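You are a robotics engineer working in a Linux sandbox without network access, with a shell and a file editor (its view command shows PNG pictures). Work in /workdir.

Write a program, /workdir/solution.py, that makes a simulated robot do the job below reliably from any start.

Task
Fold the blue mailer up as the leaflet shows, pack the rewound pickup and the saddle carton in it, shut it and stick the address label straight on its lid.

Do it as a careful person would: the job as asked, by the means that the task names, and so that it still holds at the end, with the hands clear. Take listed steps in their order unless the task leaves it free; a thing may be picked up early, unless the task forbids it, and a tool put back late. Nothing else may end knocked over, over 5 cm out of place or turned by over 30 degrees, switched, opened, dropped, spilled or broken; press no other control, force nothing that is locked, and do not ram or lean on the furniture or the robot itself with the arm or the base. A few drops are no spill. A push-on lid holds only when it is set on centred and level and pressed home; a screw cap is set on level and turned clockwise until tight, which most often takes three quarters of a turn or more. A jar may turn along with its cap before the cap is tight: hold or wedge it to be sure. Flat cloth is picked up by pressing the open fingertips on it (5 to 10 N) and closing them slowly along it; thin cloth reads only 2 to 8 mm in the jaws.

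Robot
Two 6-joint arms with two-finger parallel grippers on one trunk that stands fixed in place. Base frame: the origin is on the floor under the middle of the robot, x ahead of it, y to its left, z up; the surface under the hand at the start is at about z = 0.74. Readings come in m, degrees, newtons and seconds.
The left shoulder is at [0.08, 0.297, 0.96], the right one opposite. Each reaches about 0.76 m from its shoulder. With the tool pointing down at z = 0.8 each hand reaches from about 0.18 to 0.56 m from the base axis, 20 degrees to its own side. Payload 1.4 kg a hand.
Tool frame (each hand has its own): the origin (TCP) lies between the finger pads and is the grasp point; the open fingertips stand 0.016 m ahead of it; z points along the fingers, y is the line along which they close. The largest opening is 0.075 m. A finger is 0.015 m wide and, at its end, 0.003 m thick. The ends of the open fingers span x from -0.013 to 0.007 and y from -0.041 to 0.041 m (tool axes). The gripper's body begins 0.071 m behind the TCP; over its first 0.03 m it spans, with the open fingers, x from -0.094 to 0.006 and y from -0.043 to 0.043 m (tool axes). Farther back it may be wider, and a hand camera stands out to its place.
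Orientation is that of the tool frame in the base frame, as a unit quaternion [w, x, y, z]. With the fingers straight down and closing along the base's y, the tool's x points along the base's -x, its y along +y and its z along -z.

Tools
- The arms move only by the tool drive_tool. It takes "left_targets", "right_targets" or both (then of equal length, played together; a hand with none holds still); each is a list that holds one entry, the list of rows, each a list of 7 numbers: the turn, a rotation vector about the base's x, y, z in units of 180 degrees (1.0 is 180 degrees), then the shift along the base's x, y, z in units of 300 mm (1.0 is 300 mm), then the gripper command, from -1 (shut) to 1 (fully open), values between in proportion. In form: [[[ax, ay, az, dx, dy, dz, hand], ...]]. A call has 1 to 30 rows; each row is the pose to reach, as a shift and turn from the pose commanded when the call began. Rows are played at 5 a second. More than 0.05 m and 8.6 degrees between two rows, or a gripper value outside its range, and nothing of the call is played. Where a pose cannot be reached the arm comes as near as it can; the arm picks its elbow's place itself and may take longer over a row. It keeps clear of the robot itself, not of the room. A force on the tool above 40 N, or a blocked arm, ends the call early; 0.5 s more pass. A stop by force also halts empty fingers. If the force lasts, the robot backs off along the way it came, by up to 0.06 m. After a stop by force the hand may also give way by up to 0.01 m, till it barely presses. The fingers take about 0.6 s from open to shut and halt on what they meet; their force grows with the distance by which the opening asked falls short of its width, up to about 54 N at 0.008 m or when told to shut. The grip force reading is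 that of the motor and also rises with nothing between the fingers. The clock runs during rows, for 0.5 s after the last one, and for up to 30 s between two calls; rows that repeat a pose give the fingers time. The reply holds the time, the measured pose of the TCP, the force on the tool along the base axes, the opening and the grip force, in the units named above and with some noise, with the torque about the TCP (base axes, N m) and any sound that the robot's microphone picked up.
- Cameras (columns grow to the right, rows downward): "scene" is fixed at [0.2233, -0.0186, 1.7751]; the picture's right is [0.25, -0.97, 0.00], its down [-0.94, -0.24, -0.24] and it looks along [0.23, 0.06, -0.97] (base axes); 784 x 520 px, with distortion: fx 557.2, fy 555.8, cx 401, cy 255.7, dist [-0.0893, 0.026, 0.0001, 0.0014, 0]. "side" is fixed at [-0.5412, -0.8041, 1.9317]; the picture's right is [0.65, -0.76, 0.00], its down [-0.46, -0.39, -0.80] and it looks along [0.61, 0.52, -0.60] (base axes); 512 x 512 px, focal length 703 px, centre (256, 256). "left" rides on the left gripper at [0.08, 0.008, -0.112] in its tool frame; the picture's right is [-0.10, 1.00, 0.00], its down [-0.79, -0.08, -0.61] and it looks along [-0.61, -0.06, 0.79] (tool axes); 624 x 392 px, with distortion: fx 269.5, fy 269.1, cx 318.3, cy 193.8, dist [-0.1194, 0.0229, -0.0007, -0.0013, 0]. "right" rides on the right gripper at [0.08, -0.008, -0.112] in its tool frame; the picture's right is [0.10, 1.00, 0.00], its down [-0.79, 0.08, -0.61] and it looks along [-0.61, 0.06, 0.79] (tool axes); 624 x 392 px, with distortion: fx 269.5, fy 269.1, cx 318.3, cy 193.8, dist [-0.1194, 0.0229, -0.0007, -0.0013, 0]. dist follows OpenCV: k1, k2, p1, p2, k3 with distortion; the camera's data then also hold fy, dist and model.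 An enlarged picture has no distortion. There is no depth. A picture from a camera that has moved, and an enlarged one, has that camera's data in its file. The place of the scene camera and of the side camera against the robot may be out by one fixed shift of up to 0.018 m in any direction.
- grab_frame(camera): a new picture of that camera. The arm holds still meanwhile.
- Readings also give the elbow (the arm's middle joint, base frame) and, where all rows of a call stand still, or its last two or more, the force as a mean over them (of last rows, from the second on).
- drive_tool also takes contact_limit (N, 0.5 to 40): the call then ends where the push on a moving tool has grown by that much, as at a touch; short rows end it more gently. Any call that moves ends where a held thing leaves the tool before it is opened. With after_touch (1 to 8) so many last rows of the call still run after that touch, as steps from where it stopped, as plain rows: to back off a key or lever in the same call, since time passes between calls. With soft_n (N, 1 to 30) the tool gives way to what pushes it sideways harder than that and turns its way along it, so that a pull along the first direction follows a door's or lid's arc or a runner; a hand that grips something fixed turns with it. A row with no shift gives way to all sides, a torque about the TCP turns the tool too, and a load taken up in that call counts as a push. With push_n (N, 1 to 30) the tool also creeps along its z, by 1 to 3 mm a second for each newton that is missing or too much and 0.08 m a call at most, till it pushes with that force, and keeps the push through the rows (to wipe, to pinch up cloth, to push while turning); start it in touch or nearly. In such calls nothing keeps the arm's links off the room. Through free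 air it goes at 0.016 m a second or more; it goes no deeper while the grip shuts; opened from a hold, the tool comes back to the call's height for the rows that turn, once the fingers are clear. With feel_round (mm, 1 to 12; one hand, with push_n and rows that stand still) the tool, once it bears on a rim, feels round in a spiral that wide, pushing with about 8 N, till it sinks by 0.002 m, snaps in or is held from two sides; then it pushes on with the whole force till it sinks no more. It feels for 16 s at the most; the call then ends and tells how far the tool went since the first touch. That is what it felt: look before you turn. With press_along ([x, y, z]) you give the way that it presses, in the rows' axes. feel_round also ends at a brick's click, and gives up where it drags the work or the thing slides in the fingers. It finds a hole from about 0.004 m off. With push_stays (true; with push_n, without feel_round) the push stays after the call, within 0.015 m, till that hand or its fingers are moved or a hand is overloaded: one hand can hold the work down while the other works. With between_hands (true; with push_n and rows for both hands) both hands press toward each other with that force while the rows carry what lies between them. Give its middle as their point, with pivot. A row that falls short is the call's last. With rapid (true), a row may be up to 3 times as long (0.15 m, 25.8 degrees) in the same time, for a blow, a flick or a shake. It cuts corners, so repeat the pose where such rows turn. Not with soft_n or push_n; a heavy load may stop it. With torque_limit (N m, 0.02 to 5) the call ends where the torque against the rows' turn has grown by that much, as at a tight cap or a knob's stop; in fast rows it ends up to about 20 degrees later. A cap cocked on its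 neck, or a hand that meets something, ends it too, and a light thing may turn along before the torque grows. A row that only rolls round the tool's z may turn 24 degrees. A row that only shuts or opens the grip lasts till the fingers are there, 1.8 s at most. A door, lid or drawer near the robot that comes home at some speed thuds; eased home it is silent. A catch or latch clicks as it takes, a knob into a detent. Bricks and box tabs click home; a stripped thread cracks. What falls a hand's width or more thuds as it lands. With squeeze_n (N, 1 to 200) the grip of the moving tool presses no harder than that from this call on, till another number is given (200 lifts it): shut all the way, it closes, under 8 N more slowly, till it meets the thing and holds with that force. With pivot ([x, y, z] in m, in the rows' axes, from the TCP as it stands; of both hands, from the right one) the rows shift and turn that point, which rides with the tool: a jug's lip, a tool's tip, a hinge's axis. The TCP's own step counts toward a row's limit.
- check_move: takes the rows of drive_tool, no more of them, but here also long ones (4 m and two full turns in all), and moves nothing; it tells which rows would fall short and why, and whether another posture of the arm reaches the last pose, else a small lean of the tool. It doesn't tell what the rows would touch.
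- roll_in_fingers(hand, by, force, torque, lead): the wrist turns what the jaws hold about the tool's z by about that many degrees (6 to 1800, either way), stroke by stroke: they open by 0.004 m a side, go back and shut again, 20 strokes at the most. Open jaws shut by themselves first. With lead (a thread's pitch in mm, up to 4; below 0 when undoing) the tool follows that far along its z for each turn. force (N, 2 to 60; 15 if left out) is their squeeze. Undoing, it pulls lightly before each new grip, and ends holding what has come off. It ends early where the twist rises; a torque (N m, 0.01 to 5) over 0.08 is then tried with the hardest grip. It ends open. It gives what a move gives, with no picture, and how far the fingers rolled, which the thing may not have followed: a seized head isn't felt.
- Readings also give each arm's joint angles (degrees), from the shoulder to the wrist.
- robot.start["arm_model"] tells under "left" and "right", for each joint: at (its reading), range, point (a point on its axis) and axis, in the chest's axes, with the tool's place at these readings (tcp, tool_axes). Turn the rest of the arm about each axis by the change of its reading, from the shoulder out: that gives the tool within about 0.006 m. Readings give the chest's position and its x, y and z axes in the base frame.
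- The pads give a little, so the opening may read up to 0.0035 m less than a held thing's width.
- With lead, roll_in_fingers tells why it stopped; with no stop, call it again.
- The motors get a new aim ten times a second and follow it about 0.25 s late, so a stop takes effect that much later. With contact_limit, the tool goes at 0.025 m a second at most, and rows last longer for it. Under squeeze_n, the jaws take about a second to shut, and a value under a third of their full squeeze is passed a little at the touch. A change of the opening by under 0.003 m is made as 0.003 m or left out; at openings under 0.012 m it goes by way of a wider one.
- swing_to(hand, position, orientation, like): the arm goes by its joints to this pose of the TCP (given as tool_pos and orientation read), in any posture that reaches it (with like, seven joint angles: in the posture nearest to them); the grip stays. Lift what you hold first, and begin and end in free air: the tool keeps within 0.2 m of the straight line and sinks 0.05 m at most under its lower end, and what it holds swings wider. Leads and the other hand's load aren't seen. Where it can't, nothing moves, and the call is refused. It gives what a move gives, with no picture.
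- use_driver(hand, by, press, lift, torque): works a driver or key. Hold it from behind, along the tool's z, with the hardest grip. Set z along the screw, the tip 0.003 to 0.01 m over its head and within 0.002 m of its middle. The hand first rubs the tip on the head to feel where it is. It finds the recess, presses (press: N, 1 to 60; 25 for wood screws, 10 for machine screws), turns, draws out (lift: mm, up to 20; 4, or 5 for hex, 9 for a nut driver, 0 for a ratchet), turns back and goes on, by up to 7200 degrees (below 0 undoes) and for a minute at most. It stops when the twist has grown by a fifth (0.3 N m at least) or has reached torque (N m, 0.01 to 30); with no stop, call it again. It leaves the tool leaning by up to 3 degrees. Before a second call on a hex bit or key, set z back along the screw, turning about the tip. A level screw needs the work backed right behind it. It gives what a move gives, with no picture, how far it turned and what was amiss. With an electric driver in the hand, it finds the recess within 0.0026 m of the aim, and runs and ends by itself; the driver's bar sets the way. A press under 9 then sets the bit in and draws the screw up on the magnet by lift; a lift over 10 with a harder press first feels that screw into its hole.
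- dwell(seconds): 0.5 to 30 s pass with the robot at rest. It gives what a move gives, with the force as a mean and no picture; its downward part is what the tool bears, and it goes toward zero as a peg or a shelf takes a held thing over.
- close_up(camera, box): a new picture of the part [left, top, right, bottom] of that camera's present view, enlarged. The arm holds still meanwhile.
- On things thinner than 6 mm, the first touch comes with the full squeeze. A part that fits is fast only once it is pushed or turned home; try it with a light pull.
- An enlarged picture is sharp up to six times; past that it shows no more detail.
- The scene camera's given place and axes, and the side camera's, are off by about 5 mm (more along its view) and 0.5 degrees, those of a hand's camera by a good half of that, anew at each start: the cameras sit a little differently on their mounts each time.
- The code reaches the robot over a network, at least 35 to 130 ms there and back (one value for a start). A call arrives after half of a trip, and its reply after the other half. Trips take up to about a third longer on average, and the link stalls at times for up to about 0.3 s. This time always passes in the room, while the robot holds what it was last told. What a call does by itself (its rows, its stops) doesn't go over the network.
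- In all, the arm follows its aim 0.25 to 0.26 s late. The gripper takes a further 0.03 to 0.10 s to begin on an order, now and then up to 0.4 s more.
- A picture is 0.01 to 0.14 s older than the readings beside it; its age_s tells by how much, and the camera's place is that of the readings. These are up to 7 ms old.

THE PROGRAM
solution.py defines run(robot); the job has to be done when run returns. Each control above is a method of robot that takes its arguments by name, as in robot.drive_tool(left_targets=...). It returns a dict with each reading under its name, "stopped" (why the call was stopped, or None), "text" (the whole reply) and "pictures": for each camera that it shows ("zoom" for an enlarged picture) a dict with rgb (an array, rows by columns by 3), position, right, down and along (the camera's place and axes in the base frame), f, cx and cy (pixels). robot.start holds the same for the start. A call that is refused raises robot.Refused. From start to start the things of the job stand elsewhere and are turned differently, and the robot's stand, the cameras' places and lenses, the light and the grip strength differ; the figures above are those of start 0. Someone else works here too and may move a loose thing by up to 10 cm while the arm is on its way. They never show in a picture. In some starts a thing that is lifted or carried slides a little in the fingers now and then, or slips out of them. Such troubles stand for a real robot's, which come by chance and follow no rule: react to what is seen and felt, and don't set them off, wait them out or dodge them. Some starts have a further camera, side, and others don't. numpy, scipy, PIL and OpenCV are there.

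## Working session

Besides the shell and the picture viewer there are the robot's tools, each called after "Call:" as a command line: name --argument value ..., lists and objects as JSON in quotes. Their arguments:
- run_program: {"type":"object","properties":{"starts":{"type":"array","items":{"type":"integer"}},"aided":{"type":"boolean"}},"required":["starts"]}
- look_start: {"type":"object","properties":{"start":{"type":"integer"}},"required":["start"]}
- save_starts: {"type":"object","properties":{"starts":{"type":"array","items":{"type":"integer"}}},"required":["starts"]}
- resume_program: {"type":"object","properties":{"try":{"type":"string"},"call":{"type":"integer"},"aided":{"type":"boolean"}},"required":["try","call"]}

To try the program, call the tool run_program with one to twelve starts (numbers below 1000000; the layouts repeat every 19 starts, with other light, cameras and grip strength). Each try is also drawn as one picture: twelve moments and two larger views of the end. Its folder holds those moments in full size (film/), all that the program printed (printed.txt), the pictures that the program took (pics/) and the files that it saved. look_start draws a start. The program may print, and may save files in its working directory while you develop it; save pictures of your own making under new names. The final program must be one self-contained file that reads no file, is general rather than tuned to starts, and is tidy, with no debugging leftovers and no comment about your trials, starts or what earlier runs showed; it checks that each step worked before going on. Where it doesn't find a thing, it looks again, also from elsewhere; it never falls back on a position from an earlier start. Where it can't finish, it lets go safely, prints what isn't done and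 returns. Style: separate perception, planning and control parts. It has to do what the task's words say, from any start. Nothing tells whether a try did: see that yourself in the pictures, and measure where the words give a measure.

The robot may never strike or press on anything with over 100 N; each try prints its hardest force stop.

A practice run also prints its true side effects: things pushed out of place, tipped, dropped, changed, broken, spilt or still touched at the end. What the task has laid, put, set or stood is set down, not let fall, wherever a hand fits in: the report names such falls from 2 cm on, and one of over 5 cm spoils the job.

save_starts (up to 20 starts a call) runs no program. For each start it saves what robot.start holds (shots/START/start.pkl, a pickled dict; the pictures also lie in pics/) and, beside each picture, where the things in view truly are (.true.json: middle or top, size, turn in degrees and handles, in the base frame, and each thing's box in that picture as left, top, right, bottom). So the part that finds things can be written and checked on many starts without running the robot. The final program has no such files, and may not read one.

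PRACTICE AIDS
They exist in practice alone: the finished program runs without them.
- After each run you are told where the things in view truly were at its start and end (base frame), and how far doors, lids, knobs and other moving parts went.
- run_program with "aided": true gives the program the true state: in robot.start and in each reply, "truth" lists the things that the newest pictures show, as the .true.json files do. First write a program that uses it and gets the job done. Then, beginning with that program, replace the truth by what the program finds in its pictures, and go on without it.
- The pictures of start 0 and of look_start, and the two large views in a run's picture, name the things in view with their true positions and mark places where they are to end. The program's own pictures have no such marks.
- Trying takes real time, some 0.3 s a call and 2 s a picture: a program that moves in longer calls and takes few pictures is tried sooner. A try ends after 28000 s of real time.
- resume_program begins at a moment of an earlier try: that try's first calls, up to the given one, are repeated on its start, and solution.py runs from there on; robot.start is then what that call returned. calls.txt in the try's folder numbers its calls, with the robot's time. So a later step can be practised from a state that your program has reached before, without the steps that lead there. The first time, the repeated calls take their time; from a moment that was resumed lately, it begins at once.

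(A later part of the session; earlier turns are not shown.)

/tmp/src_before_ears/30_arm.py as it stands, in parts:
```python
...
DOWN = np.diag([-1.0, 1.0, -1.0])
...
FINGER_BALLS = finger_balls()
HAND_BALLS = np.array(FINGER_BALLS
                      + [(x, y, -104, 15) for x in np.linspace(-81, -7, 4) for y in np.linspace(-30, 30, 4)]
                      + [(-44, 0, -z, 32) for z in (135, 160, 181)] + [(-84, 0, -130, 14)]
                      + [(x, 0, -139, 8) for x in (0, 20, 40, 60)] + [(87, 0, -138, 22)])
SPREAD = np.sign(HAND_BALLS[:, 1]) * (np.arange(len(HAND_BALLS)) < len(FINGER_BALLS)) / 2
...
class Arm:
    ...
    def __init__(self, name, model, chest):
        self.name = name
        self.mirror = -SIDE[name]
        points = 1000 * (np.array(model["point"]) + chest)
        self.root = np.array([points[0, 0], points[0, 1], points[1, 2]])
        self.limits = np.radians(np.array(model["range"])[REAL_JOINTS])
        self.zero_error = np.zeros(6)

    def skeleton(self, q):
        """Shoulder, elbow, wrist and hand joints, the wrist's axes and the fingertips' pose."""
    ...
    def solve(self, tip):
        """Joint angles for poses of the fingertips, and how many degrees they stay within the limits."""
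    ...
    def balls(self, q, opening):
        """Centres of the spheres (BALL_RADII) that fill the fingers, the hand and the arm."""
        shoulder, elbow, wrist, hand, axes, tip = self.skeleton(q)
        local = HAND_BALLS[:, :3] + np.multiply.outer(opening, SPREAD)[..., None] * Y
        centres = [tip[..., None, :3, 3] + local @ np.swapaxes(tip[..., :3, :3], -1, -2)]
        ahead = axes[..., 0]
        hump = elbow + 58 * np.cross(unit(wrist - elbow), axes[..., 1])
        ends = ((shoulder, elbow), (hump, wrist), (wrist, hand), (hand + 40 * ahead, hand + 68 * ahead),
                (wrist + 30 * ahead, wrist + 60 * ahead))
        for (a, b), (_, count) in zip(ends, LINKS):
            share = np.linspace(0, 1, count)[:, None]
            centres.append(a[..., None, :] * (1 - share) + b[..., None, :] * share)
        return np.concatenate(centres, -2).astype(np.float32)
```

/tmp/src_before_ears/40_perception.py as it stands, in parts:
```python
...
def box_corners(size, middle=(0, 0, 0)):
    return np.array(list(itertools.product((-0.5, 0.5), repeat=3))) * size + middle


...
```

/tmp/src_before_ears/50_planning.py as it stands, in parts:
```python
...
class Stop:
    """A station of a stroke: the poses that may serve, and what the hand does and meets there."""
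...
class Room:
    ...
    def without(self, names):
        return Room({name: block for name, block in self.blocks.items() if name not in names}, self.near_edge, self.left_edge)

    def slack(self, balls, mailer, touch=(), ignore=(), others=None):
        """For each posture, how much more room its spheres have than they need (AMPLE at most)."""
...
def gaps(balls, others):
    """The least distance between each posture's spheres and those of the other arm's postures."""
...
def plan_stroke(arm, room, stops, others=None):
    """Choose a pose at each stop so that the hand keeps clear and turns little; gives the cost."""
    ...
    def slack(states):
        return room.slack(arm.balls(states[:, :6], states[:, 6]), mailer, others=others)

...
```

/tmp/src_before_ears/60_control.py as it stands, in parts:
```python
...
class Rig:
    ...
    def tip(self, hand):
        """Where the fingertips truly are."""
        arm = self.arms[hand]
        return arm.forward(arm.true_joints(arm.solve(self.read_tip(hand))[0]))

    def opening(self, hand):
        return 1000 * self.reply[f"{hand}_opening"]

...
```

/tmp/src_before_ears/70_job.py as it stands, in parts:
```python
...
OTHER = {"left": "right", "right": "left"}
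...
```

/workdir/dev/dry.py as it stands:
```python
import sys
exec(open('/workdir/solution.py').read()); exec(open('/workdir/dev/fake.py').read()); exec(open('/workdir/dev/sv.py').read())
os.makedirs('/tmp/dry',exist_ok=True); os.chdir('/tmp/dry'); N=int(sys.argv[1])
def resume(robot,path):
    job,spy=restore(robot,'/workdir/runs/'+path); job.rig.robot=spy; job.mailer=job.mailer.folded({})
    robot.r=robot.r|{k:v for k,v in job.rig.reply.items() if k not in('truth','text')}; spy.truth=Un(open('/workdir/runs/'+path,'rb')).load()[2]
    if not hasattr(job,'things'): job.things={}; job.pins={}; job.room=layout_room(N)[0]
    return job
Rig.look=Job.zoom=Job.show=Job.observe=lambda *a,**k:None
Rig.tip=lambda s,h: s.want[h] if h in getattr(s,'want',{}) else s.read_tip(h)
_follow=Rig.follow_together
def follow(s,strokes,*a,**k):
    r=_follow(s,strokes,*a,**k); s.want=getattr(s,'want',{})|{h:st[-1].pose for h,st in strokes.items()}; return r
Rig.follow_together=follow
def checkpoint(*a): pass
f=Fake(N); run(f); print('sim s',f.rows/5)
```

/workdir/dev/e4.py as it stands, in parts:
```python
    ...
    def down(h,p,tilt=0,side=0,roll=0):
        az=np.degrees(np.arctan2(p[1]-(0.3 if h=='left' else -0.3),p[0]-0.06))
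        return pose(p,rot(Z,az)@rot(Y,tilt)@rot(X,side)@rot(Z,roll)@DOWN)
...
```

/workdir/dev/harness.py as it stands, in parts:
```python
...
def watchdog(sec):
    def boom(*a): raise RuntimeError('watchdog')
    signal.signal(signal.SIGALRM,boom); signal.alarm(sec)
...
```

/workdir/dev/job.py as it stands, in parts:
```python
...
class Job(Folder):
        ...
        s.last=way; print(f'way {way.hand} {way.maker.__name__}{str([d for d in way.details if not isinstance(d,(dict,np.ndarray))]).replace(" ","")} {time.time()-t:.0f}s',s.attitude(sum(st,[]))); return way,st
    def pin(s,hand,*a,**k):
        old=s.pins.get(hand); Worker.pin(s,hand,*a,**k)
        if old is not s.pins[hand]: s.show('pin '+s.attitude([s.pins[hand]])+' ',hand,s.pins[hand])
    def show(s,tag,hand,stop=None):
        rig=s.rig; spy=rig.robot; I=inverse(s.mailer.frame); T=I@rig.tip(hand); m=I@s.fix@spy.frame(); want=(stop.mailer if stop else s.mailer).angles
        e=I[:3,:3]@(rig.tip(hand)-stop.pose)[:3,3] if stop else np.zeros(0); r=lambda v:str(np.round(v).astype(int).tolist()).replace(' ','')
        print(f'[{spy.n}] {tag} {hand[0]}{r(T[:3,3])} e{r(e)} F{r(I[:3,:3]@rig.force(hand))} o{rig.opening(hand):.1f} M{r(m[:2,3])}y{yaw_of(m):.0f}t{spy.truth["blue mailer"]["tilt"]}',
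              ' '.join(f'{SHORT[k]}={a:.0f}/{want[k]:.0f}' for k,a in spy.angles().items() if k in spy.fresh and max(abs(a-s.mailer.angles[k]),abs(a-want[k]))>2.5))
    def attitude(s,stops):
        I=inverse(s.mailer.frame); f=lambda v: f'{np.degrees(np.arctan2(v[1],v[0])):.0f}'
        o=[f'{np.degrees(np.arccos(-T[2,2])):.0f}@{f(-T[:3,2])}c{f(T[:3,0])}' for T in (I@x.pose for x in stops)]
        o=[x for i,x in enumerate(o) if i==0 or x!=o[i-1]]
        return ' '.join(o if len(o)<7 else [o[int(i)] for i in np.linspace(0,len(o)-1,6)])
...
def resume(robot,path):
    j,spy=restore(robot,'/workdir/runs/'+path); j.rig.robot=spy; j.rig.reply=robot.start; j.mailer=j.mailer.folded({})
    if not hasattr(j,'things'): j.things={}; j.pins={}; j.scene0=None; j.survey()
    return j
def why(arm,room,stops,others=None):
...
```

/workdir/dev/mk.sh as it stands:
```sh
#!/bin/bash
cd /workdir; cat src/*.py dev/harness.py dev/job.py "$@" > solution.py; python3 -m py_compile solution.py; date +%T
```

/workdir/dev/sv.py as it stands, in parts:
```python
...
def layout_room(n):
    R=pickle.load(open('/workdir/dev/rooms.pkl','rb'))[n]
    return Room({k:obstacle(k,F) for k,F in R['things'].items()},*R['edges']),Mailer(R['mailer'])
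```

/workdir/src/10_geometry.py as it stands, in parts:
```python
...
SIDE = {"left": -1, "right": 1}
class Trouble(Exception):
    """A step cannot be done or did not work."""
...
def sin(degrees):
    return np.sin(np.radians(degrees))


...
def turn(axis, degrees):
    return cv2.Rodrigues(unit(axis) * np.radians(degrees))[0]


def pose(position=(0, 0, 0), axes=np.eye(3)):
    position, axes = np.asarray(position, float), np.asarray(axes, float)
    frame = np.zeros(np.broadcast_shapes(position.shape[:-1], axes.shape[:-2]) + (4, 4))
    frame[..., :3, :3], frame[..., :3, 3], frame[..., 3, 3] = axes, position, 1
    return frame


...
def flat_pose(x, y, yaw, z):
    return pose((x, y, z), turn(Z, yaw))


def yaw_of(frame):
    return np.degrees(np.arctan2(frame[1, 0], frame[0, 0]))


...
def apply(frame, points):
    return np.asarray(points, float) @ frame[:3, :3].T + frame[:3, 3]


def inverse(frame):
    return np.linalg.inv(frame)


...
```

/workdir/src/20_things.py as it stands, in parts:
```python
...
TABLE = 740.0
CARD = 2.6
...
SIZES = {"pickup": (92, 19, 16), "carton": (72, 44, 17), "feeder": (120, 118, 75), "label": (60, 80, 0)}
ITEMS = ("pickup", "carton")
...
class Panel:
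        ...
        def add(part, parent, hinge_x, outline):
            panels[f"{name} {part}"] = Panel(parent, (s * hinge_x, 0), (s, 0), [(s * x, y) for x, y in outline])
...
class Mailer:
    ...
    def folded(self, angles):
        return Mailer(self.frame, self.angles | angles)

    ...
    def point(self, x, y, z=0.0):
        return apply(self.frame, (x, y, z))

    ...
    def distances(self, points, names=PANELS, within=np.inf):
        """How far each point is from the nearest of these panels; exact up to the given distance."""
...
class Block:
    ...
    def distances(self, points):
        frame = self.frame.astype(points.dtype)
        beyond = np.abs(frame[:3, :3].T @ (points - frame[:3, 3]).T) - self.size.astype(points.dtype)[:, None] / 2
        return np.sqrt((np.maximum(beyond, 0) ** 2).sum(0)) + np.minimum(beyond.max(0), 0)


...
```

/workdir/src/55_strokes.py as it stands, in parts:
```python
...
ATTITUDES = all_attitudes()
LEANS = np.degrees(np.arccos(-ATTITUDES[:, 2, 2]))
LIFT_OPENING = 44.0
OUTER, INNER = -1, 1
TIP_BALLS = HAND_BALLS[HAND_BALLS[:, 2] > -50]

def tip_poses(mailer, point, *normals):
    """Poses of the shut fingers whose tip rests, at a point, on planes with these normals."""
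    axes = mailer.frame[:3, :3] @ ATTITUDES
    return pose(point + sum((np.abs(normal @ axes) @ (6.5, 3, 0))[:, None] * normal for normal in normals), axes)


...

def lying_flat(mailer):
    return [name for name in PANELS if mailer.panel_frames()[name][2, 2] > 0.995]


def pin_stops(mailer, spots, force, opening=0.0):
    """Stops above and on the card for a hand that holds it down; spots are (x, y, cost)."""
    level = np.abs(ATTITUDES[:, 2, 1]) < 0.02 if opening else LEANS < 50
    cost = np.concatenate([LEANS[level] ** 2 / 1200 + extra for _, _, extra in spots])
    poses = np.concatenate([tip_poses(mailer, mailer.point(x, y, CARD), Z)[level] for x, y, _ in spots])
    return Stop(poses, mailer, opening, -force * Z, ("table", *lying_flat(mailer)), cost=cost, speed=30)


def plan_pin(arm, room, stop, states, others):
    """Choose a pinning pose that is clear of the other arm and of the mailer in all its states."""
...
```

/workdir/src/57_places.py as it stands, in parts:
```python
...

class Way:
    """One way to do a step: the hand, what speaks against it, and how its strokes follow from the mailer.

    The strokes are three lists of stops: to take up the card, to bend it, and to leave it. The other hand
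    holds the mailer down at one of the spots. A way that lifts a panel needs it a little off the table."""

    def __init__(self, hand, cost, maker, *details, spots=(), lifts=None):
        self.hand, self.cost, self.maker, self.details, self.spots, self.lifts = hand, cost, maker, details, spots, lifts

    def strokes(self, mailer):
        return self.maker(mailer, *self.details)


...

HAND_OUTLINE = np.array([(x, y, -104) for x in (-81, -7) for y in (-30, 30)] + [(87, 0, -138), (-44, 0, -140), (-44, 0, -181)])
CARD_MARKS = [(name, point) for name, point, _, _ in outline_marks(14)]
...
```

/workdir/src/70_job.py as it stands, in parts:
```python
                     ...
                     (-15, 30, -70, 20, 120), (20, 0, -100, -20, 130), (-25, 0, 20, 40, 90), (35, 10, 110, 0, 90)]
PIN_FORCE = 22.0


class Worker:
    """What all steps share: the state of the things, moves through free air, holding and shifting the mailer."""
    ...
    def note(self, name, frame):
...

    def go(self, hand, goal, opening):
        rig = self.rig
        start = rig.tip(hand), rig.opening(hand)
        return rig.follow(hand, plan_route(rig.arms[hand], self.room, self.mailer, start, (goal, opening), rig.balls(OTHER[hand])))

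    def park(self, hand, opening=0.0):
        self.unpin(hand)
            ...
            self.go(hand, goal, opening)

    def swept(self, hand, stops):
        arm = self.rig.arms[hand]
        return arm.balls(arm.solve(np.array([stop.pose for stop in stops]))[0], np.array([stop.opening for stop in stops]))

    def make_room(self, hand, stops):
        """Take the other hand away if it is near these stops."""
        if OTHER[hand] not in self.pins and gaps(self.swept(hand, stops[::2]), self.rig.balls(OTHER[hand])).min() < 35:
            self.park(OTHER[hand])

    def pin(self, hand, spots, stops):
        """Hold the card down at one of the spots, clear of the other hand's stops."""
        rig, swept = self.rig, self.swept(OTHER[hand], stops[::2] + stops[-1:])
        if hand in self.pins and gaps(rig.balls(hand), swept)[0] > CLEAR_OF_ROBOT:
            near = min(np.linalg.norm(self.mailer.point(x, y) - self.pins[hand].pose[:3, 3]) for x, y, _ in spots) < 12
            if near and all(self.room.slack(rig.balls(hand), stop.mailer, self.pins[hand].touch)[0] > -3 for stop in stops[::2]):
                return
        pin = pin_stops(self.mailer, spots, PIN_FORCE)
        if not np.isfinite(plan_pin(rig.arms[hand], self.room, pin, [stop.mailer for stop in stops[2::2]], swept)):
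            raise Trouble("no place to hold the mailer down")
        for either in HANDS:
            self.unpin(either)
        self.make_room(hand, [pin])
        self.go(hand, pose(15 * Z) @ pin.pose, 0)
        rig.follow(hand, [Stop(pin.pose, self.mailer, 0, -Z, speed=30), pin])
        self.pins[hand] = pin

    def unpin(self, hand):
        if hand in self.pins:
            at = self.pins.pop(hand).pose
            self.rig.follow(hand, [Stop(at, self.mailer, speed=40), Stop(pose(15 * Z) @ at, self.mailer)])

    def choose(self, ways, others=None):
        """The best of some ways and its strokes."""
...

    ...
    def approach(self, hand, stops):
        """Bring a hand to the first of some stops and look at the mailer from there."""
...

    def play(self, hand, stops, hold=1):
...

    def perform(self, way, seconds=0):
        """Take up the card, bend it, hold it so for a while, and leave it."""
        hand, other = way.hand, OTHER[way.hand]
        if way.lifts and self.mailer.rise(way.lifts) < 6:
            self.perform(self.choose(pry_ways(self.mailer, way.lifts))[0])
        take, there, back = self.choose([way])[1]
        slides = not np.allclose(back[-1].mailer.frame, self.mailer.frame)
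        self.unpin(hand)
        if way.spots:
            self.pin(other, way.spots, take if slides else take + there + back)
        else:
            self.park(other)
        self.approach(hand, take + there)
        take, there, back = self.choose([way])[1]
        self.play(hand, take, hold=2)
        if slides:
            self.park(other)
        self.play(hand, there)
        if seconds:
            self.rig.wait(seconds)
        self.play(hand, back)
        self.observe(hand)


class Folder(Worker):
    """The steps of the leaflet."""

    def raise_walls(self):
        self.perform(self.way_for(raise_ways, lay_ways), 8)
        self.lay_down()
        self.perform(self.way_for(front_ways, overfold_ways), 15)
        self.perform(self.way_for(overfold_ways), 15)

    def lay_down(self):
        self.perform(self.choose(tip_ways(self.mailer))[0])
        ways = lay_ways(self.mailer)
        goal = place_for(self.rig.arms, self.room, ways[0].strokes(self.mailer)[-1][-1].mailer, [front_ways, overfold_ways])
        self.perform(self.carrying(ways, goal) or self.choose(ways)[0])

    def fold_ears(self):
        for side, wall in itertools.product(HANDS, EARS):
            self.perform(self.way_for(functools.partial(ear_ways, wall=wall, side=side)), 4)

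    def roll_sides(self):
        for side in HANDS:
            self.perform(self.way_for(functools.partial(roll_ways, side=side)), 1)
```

```bash
cd /workdir && python3 - <<'E'
p='src/30_arm.py'; s=open(p).read()
s=s.replace('''HAND_BALLS = np.array(FINGER_BALLS
''','''NO_LOAD = np.tile((-44.0, 0, -135), (4, 1))
HAND_BALLS = np.array(FINGER_BALLS
''')
s=s.replace("+ [(87, 0, -138, 22)])","+ [(87, 0, -138, 22)] + [(*at, 13) for at in NO_LOAD])")
s=s.replace("        self.zero_error = np.zeros(6)\n","        self.zero_error = np.zeros(6)\n        self.load = NO_LOAD\n")
s=s.replace("local = HAND_BALLS[:, :3] + np.multiply","local = np.r_[HAND_BALLS[:-len(NO_LOAD), :3], self.load] + np.multiply")
s=s.replace("that fill the fingers, the hand and the arm.","that fill the fingers, the hand, its load and the arm.")
open(p,'w').write(s)

p='src/55_strokes.py'; s=open(p).read()
s=s.replace('''def pin_stops(mailer, spots, force, opening=0.0):
    """Stops above and on the card for a hand that holds it down; spots are (x, y, cost)."""
    level = np.abs(ATTITUDES[:, 2, 1]) < 0.02 if opening else LEANS < 50
    cost = np.concatenate([LEANS[level] ** 2 / 1200 + extra for _, _, extra in spots])
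    poses = np.concatenate([tip_poses(mailer, mailer.point(x, y, CARD), Z)[level] for x, y, _ in spots])
    return Stop(poses, mailer, opening, -force * Z, ("table", *lying_flat(mailer)), cost=cost, speed=30)
''','''def pin_stop(mailer, spots, aside=0.0):
    """The stop of a hand that holds the card down, at best leaning aside (along X) by some degrees; spots are (x, y, cost)."""
    steep = LEANS < 50
    leaning = 2.7 * ((ATTITUDES[steep, :2, 2] + (sin(aside), 0)) ** 2).sum(1) * (3 if aside else 1)
    cost = np.concatenate([leaning + extra for _, _, extra in spots])
    poses = np.concatenate([tip_poses(mailer, mailer.point(x, y, CARD), Z)[steep] for x, y, _ in spots])
    return Stop(poses, mailer, 0, -PIN_FORCE * Z, ("table", *lying_flat(mailer)), cost=cost, speed=30)
''')
s=s.replace("LIFT_OPENING = 44.0\n","LIFT_OPENING = 44.0\nPIN_FORCE = 22.0\n")
s=s.replace('''def lying_flat(mailer):''','''def transfer_stroke(mailer, name, start, goal, pitch, roll):
    """Grip a thing across its width and lift it; lower it at a goal; and leave it."""
    width, grip = SIZES[name][1], pose((0, 0, 5), turn(Y, pitch) @ turn(Z, roll) @ DOWN)

    def stop(frame, up, opening, speed=55):
        return Stop(pose(up * Z) @ frame @ grip, mailer, opening, touch=("table", "base"), ignore=(name,), speed=speed)

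    wide, tight, loose = min(width + 30, 72), width - 5, width + 7
    take = [stop(start, 60, wide), stop(start, 25, wide), stop(start, 0, wide, 40), stop(start, 0, tight, 30)]
    there = [stop(start, 45, tight), stop(goal, 80, tight), stop(goal, 40, tight), stop(goal, 12, tight), stop(goal, -1, tight, 25)]
    return take, there, [stop(goal, 0, loose, 25), stop(goal, 35, loose), stop(goal, 75, loose)]


def transfer_ways(name, start, goals):
    """Ways to take a thing to one of some (pose, cost) goals."""
    return [Way(hand, cost + abs(pitch) / 30, transfer_stroke, name, start, goal @ pose(axes=turn(Z, flip)), pitch, roll)
            for hand in HANDS for goal, cost in goals for flip in (0, 180) for roll in (0, 180) for pitch in (0, 16, -16)]


def lying_flat(mailer):''')
open(p,'w').write(s)

p='src/57_places.py'; s=open(p).read()
s=s.replace('''HAND_OUTLINE =''','''def swept(arm, stops):
    return arm.balls(arm.solve(np.array([stop.pose for stop in stops]))[0], np.array([stop.opening for stop in stops]))


def best_pin(arms, room, mailer, way, stops):
    """Where the other hand holds the card down during a way's stops: round their poses, or well aside if that is better."""
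    arm, other, states = arms[way.hand], arms[OTHER[way.hand]], [stop.mailer for stop in stops[2::2]]
    free, pin = plan_stroke(arm, room, stops), pin_stop(mailer, way.spots)
    best = (free + plan_pin(other, room, pin, states, swept(arm, stops[::2] + stops[-1:])), pin)
    for aside in (15, 28, 40):
        pin = pin_stop(mailer, way.spots, SIDE[other.name] * aside)
        if best[0] > free + aside / 20 and np.isfinite(plan_pin(other, room, pin, states, None)):
            cost = plan_stroke(arm, room, stops, swept(other, [pin])) + aside ** 2 / 1200
            best = (cost + pin.cost.min(), pin) if cost + pin.cost.min() < best[0] else best
    return best[1] if np.isfinite(best[0]) else None


HAND_OUTLINE =''')
s+='''

def distance_from_work(mailer, frame):
    """How far a thing lies from where the blank is now, and from where it and the hands will be."""
    at = frame[:3, 3]
    return min(2.2 * mailer.distances(at[None])[0] + 100, *(np.linalg.norm((at - middle)[:2]) for middle in (mailer.point(0, 0), (350, 0, 0))))


def parking_places(room, mailer, name):
    """Free places on the table for a thing, as (pose, cost), the farthest from the work first."""
    outline = box_corners(np.add(SIZES[name], (0, 24, 0)) * (1, 1, 0), (0, 0, 8))
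    outline = np.concatenate([outline * (share, 1, 1) for share in (1, 0.5, 0)])
    places = []
    for x, y, yaw in itertools.product(range(220, 601, 20), room.left_edge - np.arange(40, 170, 15), (0, 45, 90, 135)):
        frame = flat_pose(x, y, yaw, TABLE)
        points = apply(frame, outline)
        on_table = points[:, 1].max() < room.left_edge - 8 and points[:, 0].min() > room.near_edge + 15
        if on_table and all(thing.distances(points).min() > 18 for thing in (mailer, *room.without([name]).blocks.values())):
            places.append((frame, max(FAR_ENOUGH - distance_from_work(mailer, frame), 0) / 12 + abs(x - 480) / 150))
    return sorted(places, key=lambda place: place[1])
'''
s=s.replace("class Way:","FAR_ENOUGH = 330.0\n\n\nclass Way:")
open(p,'w').write(s)

p='src/70_job.py'; s=open(p).read()
s=s.replace("PIN_FORCE = 22.0\n","")
a=s.index("    def swept(self"); b=s.index("    def unpin(")
s=s[:a]+'''    def make_room(self, hand, stops):
        """Take the other hand away if it is near these stops."""
        if OTHER[hand] not in self.pins and gaps(swept(self.rig.arms[hand], stops[::2]), self.rig.balls(OTHER[hand])).min() < 35:
            self.park(OTHER[hand])

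    def pinning(self, hand):
        """The spheres of the other arm if it holds the card down."""
        return self.rig.balls(OTHER[hand]) if OTHER[hand] in self.pins else None

    def pin(self, way, stops):
        """Have the other hand hold the card down for a way's stops, unless it does so well enough already."""
        rig, hand = self.rig, OTHER[way.hand]
        if hand in self.pins and min(np.linalg.norm(self.mailer.point(x, y) - self.pins[hand].pose[:3, 3]) for x, y, _ in way.spots) < 12:
            clear = all(self.room.slack(rig.balls(hand), stop.mailer, self.pins[hand].touch)[0] > -3 for stop in stops[::2])
            if clear and plan_stroke(rig.arms[way.hand], self.room, stops) + 1 > plan_stroke(rig.arms[way.hand], self.room, stops, rig.balls(hand)):
                return
        pin = best_pin(rig.arms, self.room, self.mailer, way, stops)
        if pin is None:
            raise Trouble("no place to hold the mailer down")
        for either in HANDS:
            self.unpin(either)
        self.make_room(hand, [pin])
        self.go(hand, pose(15 * Z) @ pin.pose, 0)
        rig.follow(hand, [Stop(pin.pose, self.mailer, 0, -Z, speed=30), pin])
        self.pins[hand] = pin

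'''+s[b:]
s=s.replace('''            self.pin(other, way.spots, take if slides else take + there + back)
        else:
            self.park(other)
        self.approach(hand, take + there)
        take, there, back = self.choose([way])[1]
''','''            self.pin(way, take if slides else take + there + back)
        else:
            self.park(other)
        self.approach(hand, sum(self.choose([way], None if slides else self.pinning(hand))[1], []))
        take, there, back = self.choose([way], None if slides else self.pinning(hand))[1]
''')
s=s.replace('''

class Folder(Worker):''','''
    def transfer(self, name, goals):
        """Take a thing from where it lies to one of some (pose, cost) goals."""
        rig = self.rig
        way, (take, there, back) = self.choose(transfer_ways(name, self.things[name], goals))
        hand, arm = way.hand, rig.arms[way.hand]
        self.park(OTHER[hand])
        self.unpin(hand)
        self.go(hand, take[0].pose, take[0].opening)
        self.play(hand, take, hold=3)
        self.play(hand, there[:1])
        del self.room.blocks[name]
        corners = box_corners(np.maximum(np.subtract(SIZES[name], 18), 0), (0, 0, 12))[::2]
        arm.load = apply(inverse(take[-1].pose) @ self.things[name], corners)
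        self.go(hand, there[1].pose, there[1].opening, there[1].opening)
        arm.load = NO_LOAD
        self.play(hand, there[2:])
        self.play(hand, back)
        self.note(name, back[0].pose @ inverse(take[-1].pose) @ self.things[name])

    def clear_table(self):
        """Set the things that are to be packed aside, if they lie where the work will be."""
        for name in sorted(ITEMS, key=lambda name: distance_from_work(self.mailer, self.things[name])):
            now = max(FAR_ENOUGH - distance_from_work(self.mailer, self.things[name]), 0) / 12
            places = [place for place in parking_places(self.room, self.mailer, name) if place[1] < now - 2.5]
            if places:
                self.transfer(name, places[:40:2])


class Folder(Worker):''')
s=s.replace('''    def go(self, hand, goal, opening):
        rig = self.rig
        start = rig.tip(hand), rig.opening(hand)
''','''    def go(self, hand, goal, opening, first_opening=None):
        rig = self.rig
        start = rig.tip(hand), rig.grip[hand]
''').replace(", first_opening=None","").replace("there[1].opening, there[1].opening)","there[1].opening)")
open(p,'w').write(s)

p='src/50_planning.py'; s=open(p).read()
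open(p,'w').write(s)

p='dev/job.py'; s=open(p).read()
a=s.index("    def pin(s,hand"); b=s.index("    def show(")
s=s[:a]+'''    def pin(s,way,stops):
        hand=OTHER[way.hand]; old=s.pins.get(hand); Worker.pin(s,way,stops)
        if old is not s.pins[hand]: s.show('pin '+s.attitude([s.pins[hand]])+' ',hand,s.pins[hand])
    def transfer(s,name,goals):
        a=s.things[name]; Worker.transfer(s,name,goals); b=s.things[name]; print('moved',name,a[:2,3],round(yaw_of(a)),'->',b[:2,3],round(yaw_of(b))); checkpoint(s,s.rig,str(s.rig.robot.n))
'''+s[b:]
s=s.replace("j.mailer=j.mailer.folded({})\n","j.mailer=j.mailer.folded({})\n    for a in j.rig.arms.values(): a.load=NO_LOAD\n")
open(p,'w').write(s)
p='dev/dry.py'; s=open(p).read()
s=s.replace("job.room=layout_room(N)[0]\n","job.room=layout_room(N)[0]; job.things=pickle.load(open('/workdir/dev/rooms.pkl','rb'))[N]['things']\n    for a in job.rig.arms.values(): a.load=NO_LOAD\n")
open(p,'w').write(s)
E
cat > dev/e23.py <<'E'
def run(robot):
    watchdog(1500)
    j=resume(robot,'027_start3/ck_cal.pkl'); rig=j.rig; spy=rig.robot
    j.clear_table()
    j.raise_walls()
    j.fold_ears()
E
dev/mk.sh dev/e23.py && time timeout 550 python3 dev/dry.py 3 2>&1 | cut -c1-220 | tail -24
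```

```text
23:21:12
way left transfer_stroke['pickup',16,180] 1s 16@-168c-168 16@-159c-159
moved pickup [290. 150.] 126 -> [580. 160.] 135
l ['carton', 0, 0] 12 5=j5:-90 6=j5:-31 7=j5:-31 8=j5:-31 9=j5:-31 10=j5:-31 11=j5:-90
l ['carton', 0, 180] 12 5=j3:-90 6=j3:-90 7=j3:-90 8=j3:-90 9=j3:-90 10=j3:-90 11=j3:-90
l ['carton', 0, 0] 12 5=j3:-90 6=j3:-90 7=j3:-90 8=j3:-90 9=j3:-90 10=j3:-90 11=j3:-90
l ['carton', 0, 180] 12 5=j5:-90 6=j5:-31 7=j5:-31 8=j5:-31 9=j5:-31 10=j5:-31 11=j5:-90
l ['carton', 16, 0] 12 5=j5:-29 6=j5:-29 7=j5:-29 8=j5:-29 9=j5:-29 10=j5:-29 11=j5:-29
l ['carton', -16, 0] 12 5=j5:-90 6=j5:-90 7=j5:-90 8=j5:-90 9=j5:-90 10=j5:-90 11=j5:-90
l ['carton', -16, 180] 12 5=j3:-90 6=j3:-90 7=j3:-90 8=j3:-90 9=j3:-90 10=j3:-90 11=j3:-90
l ['carton', 16, 0] 12 5=j3:-90 6=j3:-90 7=j3:-90 8=j3:-90 9=j3:-90 10=j3:-90 11=j3:-90
Traceback (most recent call last):
  File "/workdir/dev/dry.py", line 17, in <module>
    f=Fake(N); run(f); print('sim s',f.rows/5)
               ~~~^^^
  File "<string>", line 1846, in run
  File "<string>", line 1664, in clear_table
  File "<string>", line 1771, in transfer
  File "<string>", line 1642, in transfer
  File "<string>", line 1763, in choose
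  File "<string>", line 1572, in choose
Trouble: no way to reach the card
real	0m2.401s
user	0m2.455s
sys	0m0.098s
```

```bash
cd /workdir && ls && wc -l src/*.py dev/harness.py dev/job.py dev/cal.py dev/fake.py dev/dry.py && cat src/10_geometry.py src/20_things.py
```

```text
__pycache__
dev
pics
runs
shots
solution.py
src
start0
    96 src/10_geometry.py
   149 src/20_things.py
   138 src/30_arm.py
   286 src/40_perception.py
   177 src/50_planning.py
   391 src/55_strokes.py
   157 src/57_places.py
   110 src/60_control.py
   184 src/70_job.py
    57 dev/harness.py
    97 dev/job.py
   162 dev/cal.py
    21 dev/fake.py
    17 dev/dry.py
  2042 total
"""Fold a roll-end mailer, pack two things in it, shut it and label it.

Lengths are in millimetres, joint angles in radians and all other angles in degrees.
The mailer's own frame has X to the right, Y from the front wall to the lid and Z up.
"""
import copy
import functools
import itertools

import cv2
import numpy as np
from scipy.optimize import least_squares
from scipy.sparse.csgraph import dijkstra
from scipy.spatial.transform import Rotation

X, Y, Z = np.eye(3)
HANDS = ("left", "right")
OTHER = {"left": "right", "right": "left"}
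SIDE = {"left": -1, "right": 1}


class Trouble(Exception):
    """A step cannot be done or did not work."""


# ======================================================================================
# Geometry
# ======================================================================================

def sin(degrees):
    return np.sin(np.radians(degrees))


def cos(degrees):
    return np.cos(np.radians(degrees))


def unit(v):
    v = np.asarray(v, float)
    return v / np.linalg.norm(v, axis=-1, keepdims=True)


def turn(axis, degrees):
    return cv2.Rodrigues(unit(axis) * np.radians(degrees))[0]


def pose(position=(0, 0, 0), axes=np.eye(3)):
    position, axes = np.asarray(position, float), np.asarray(axes, float)
    frame = np.zeros(np.broadcast_shapes(position.shape[:-1], axes.shape[:-2]) + (4, 4))
    frame[..., :3, :3], frame[..., :3, 3], frame[..., 3, 3] = axes, position, 1
    return frame


def small_motion(x):
    """The pose for a shift x[:3] and a rotation vector x[3:6] in degrees."""
    return pose(x[:3], cv2.Rodrigues(np.radians(np.array(x[3:6], float)))[0])


def flat_pose(x, y, yaw, z):
    return pose((x, y, z), turn(Z, yaw))


def yaw_of(frame):
    return np.degrees(np.arctan2(frame[1, 0], frame[0, 0]))


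def wrap(angle, period=360):
    return (angle + period / 2) % period - period / 2


def apply(frame, points):
    return np.asarray(points, float) @ frame[:3, :3].T + frame[:3, 3]


def inverse(frame):
    return np.linalg.inv(frame)


def turn_between(a, b):
    """The rotation vector, in degrees, that takes the axes of pose a to those of pose b."""
    return np.degrees(Rotation.from_matrix(b[..., :3, :3] @ np.swapaxes(a[..., :3, :3], -1, -2)).as_rotvec())


def blend(a, b, share):
    axes = cv2.Rodrigues(np.radians(turn_between(a, b)) * share)[0] @ a[:3, :3]
    return pose(a[:3, 3] * (1 - share) + b[:3, 3] * share, axes)


def arc(centre, radius, first, last, count):
    return [(centre[0] + radius * cos(a), centre[1] + radius * sin(a)) for a in np.linspace(first, last, count)]


def rectangle(x0, x1, y0, y1):
    return [(x0, y0), (x1, y0), (x1, y1), (x0, y1)]


# ======================================================================================
# Models of the things
# ======================================================================================

TABLE = 740.0
CARD = 2.6
HALF_WIDTH, HALF_DEPTH, WALL = 83.3, 51.5, 58.0
FULL_FOLD = 141.0
SIZES = {"pickup": (92, 19, 16), "carton": (72, 44, 17), "feeder": (120, 118, 75), "label": (60, 80, 0)}
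ITEMS = ("pickup", "carton")
LABEL_ON_FEEDER = (0, -42.7, 75)
LEAFLET_SLOPE = 58.0


class Panel:
    """A flat piece of the blank: its outline there, and the crease that joins it to its parent."""

    def __init__(self, parent, hinge, outward, outline):
        self.parent = parent
        self.hinge = np.array([*hinge, CARD / 2])
        self.outward = np.array([*outward, 0.0])
        self.axis = np.cross(self.outward, Z)
        self.outline = np.array(outline, float)
        if cv2.contourArea(self.outline.astype(np.float32), oriented=True) < 0:
            self.outline = self.outline[::-1]
        hull = cv2.convexHull(self.outline.astype(np.float32))[:, 0].astype(float)
        along = unit(np.roll(hull, -1, 0) - hull)
        self.normals = np.c_[along[:, 1], -along[:, 0]]
        self.limits = (self.normals * hull).sum(1)
        on_crease = np.abs((self.outline - hinge) @ outward) < 1
        self.stiffness = 0.021 * np.ptp(self.outline[on_crease] @ self.axis[:2]) if parent else 0.0


def cut_panels():
    def mirrored(half):
        return half + [(-x, y) for x, y in half[::-1] if x > 0.01]

    panels = {
        "base": Panel(None, (0, HALF_DEPTH), (0, -1), rectangle(-HALF_WIDTH, HALF_WIDTH, -HALF_DEPTH, HALF_DEPTH)),
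        "front": Panel("base", (0, -HALF_DEPTH), (0, -1),
                       mirrored(arc((0, -109.6), 11, 90, 0, 5) + [(80, -109.6), (80, -HALF_DEPTH)])),
        "back": Panel("base", (0, HALF_DEPTH), (0, 1), rectangle(-80, 80, HALF_DEPTH, 109.4)),
        "lid": Panel("back", (0, 109.4), (0, 1), rectangle(-72.5, 72.5, 109.4, 209.4)),
        "tuck": Panel("lid", (0, 209.4), (0, 1), mirrored([(67.3, 209.4)] + arc((46.3, 240.3), 21, 0, 90, 5))),
    }
    ear = [(80, 55), (123.5, 55), (127.5, 59), (127.5, 92), (102, 106), (80, 107.3)]
    wing = [(72.5, 112.5), (79, 113.5), (86, 116.5), (94.5, 122.3), (103, 130.5), (113, 143.5), (121, 155),
            (121, 185.5), (72.5, 202.5)]
    for name, s in SIDE.items():
        def add(part, parent, hinge_x, outline):
            panels[f"{name} {part}"] = Panel(parent, (s * hinge_x, 0), (s, 0), [(s * x, y) for x, y in outline])
        add("front ear", "front", 80, [(x, -y) for x, y in ear])
        add("back ear", "back", 80, ear)
        add("outer", "base", HALF_WIDTH, rectangle(HALF_WIDTH, 141.3, -52.9, 52.9))
        add("top", f"{name} outer", 141.3, rectangle(141.3, 148.1, -48.7, 48.7))
        add("inner", f"{name} top", 148.1, [(148.1, -48.4), (204.3, -45.8), (204.3, 45.8), (148.1, 48.4)])
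        add("wing", "lid", 72, wing)
    return panels


PANELS = cut_panels()
CREASES = [name for name in PANELS if name != "base"]
EARS = {wall: [f"{side} {wall} ear" for side in SIDE] for wall in ("front", "back")}


class Mailer:
    """The mailer's place on the table and the angle of each crease; the base's angle tips it back over its rear edge."""

    def __init__(self, frame, angles=None):
        self.frame = frame
        self.angles = dict.fromkeys(PANELS, 0.0) | (angles or {})
        self.frames = None

    def folded(self, angles):
        return Mailer(self.frame, self.angles | angles)

    def moved(self, frame):
        return Mailer(frame, self.angles)

    def panel_frames(self):
        """For each panel, the pose that takes its points from the flat blank to the room."""
        if self.frames is None:
            self.frames = {}
            for name, panel in PANELS.items():
                axes = turn(panel.axis, self.angles[name])
                self.frames[name] = self.frames.get(panel.parent, self.frame) @ pose(panel.hinge - axes @ panel.hinge, axes)
        return self.frames

    def point(self, x, y, z=0.0):
        return apply(self.frame, (x, y, z))

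    def top(self):
        frames = self.panel_frames()
        return max((panel.outline @ frames[name][2, :2]).max() + frames[name][2, 3] for name, panel in PANELS.items()) + CARD

    def rise(self, name):
        """How high above the table the underside of a panel's free edge is."""
        panel = PANELS[name]
        edge = panel.outline[np.argmax(panel.outline @ panel.outward[:2])]
        return apply(self.panel_frames()[name], (*edge, 0))[2] - TABLE

    def direction(self, x, y, z=0.0):
        return self.frame[:3, :3] @ (x, y, z)

    def torque(self, name, angle):
        """What it takes, in N mm, to bend a crease from where it rests to this angle."""
        return PANELS[name].stiffness * np.clip(angle - self.angles[name] + 3, 0, angle / 2 + 6)

    def sprung_back(self, angles, held=False):
        """The mailer after creases were bent to these angles and let go: they keep about half."""
        share = 0.58 if held else 0.52
        return self.folded({name: max(self.angles[name], share * angle - 3) for name, angle in angles.items()})

    def distances(self, points, names=PANELS, within=np.inf):
        """How far each point is from the nearest of these panels; exact up to the given distance."""
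        frames = self.panel_frames()
        nearest = np.full(len(points), np.inf, points.dtype)
        for name in names:
            panel, frame = PANELS[name], frames[name].astype(points.dtype)
            above = np.abs(points @ frame[:3, 2] - frame[:3, 3] @ frame[:3, 2] - CARD / 2) - CARD / 2
            near = np.flatnonzero(above < within)
            flat = frame[:3, :2].T @ (points[near] - frame[:3, 3]).T
            beside = (panel.normals.astype(points.dtype) @ flat - panel.limits.astype(points.dtype)[:, None]).max(0)
            nearest[near] = np.minimum(nearest[near], np.hypot(np.maximum(beside, 0), np.maximum(above[near], 0)))
        return nearest


class Block:
    """A box-shaped thing or obstacle; the frame's origin is its middle."""

    def __init__(self, frame, size):
        self.frame, self.size = frame, np.array(size, float)
        self.top = frame[2, 3] + np.abs(frame[2, :3]) @ self.size / 2

    def distances(self, points):
        frame = self.frame.astype(points.dtype)
        beyond = np.abs(frame[:3, :3].T @ (points - frame[:3, 3]).T) - self.size.astype(points.dtype)[:, None] / 2
        return np.sqrt((np.maximum(beyond, 0) ** 2).sum(0)) + np.minimum(beyond.max(0), 0)


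def obstacle(name, frame):
    """The block that a thing fills, from its pose on the table."""
    if name == "leaflet":
        return Block(frame @ pose(axes=turn(X, LEAFLET_SLOPE)) @ pose((0, 151, -60)), (440, 302, 120))
    if name == "feeder":
        return Block(frame @ pose((0, -12, 37.5)), (120, 142, 75))
    return Block(frame @ pose((0, 0, SIZES[name][2] / 2)), SIZES[name])
```

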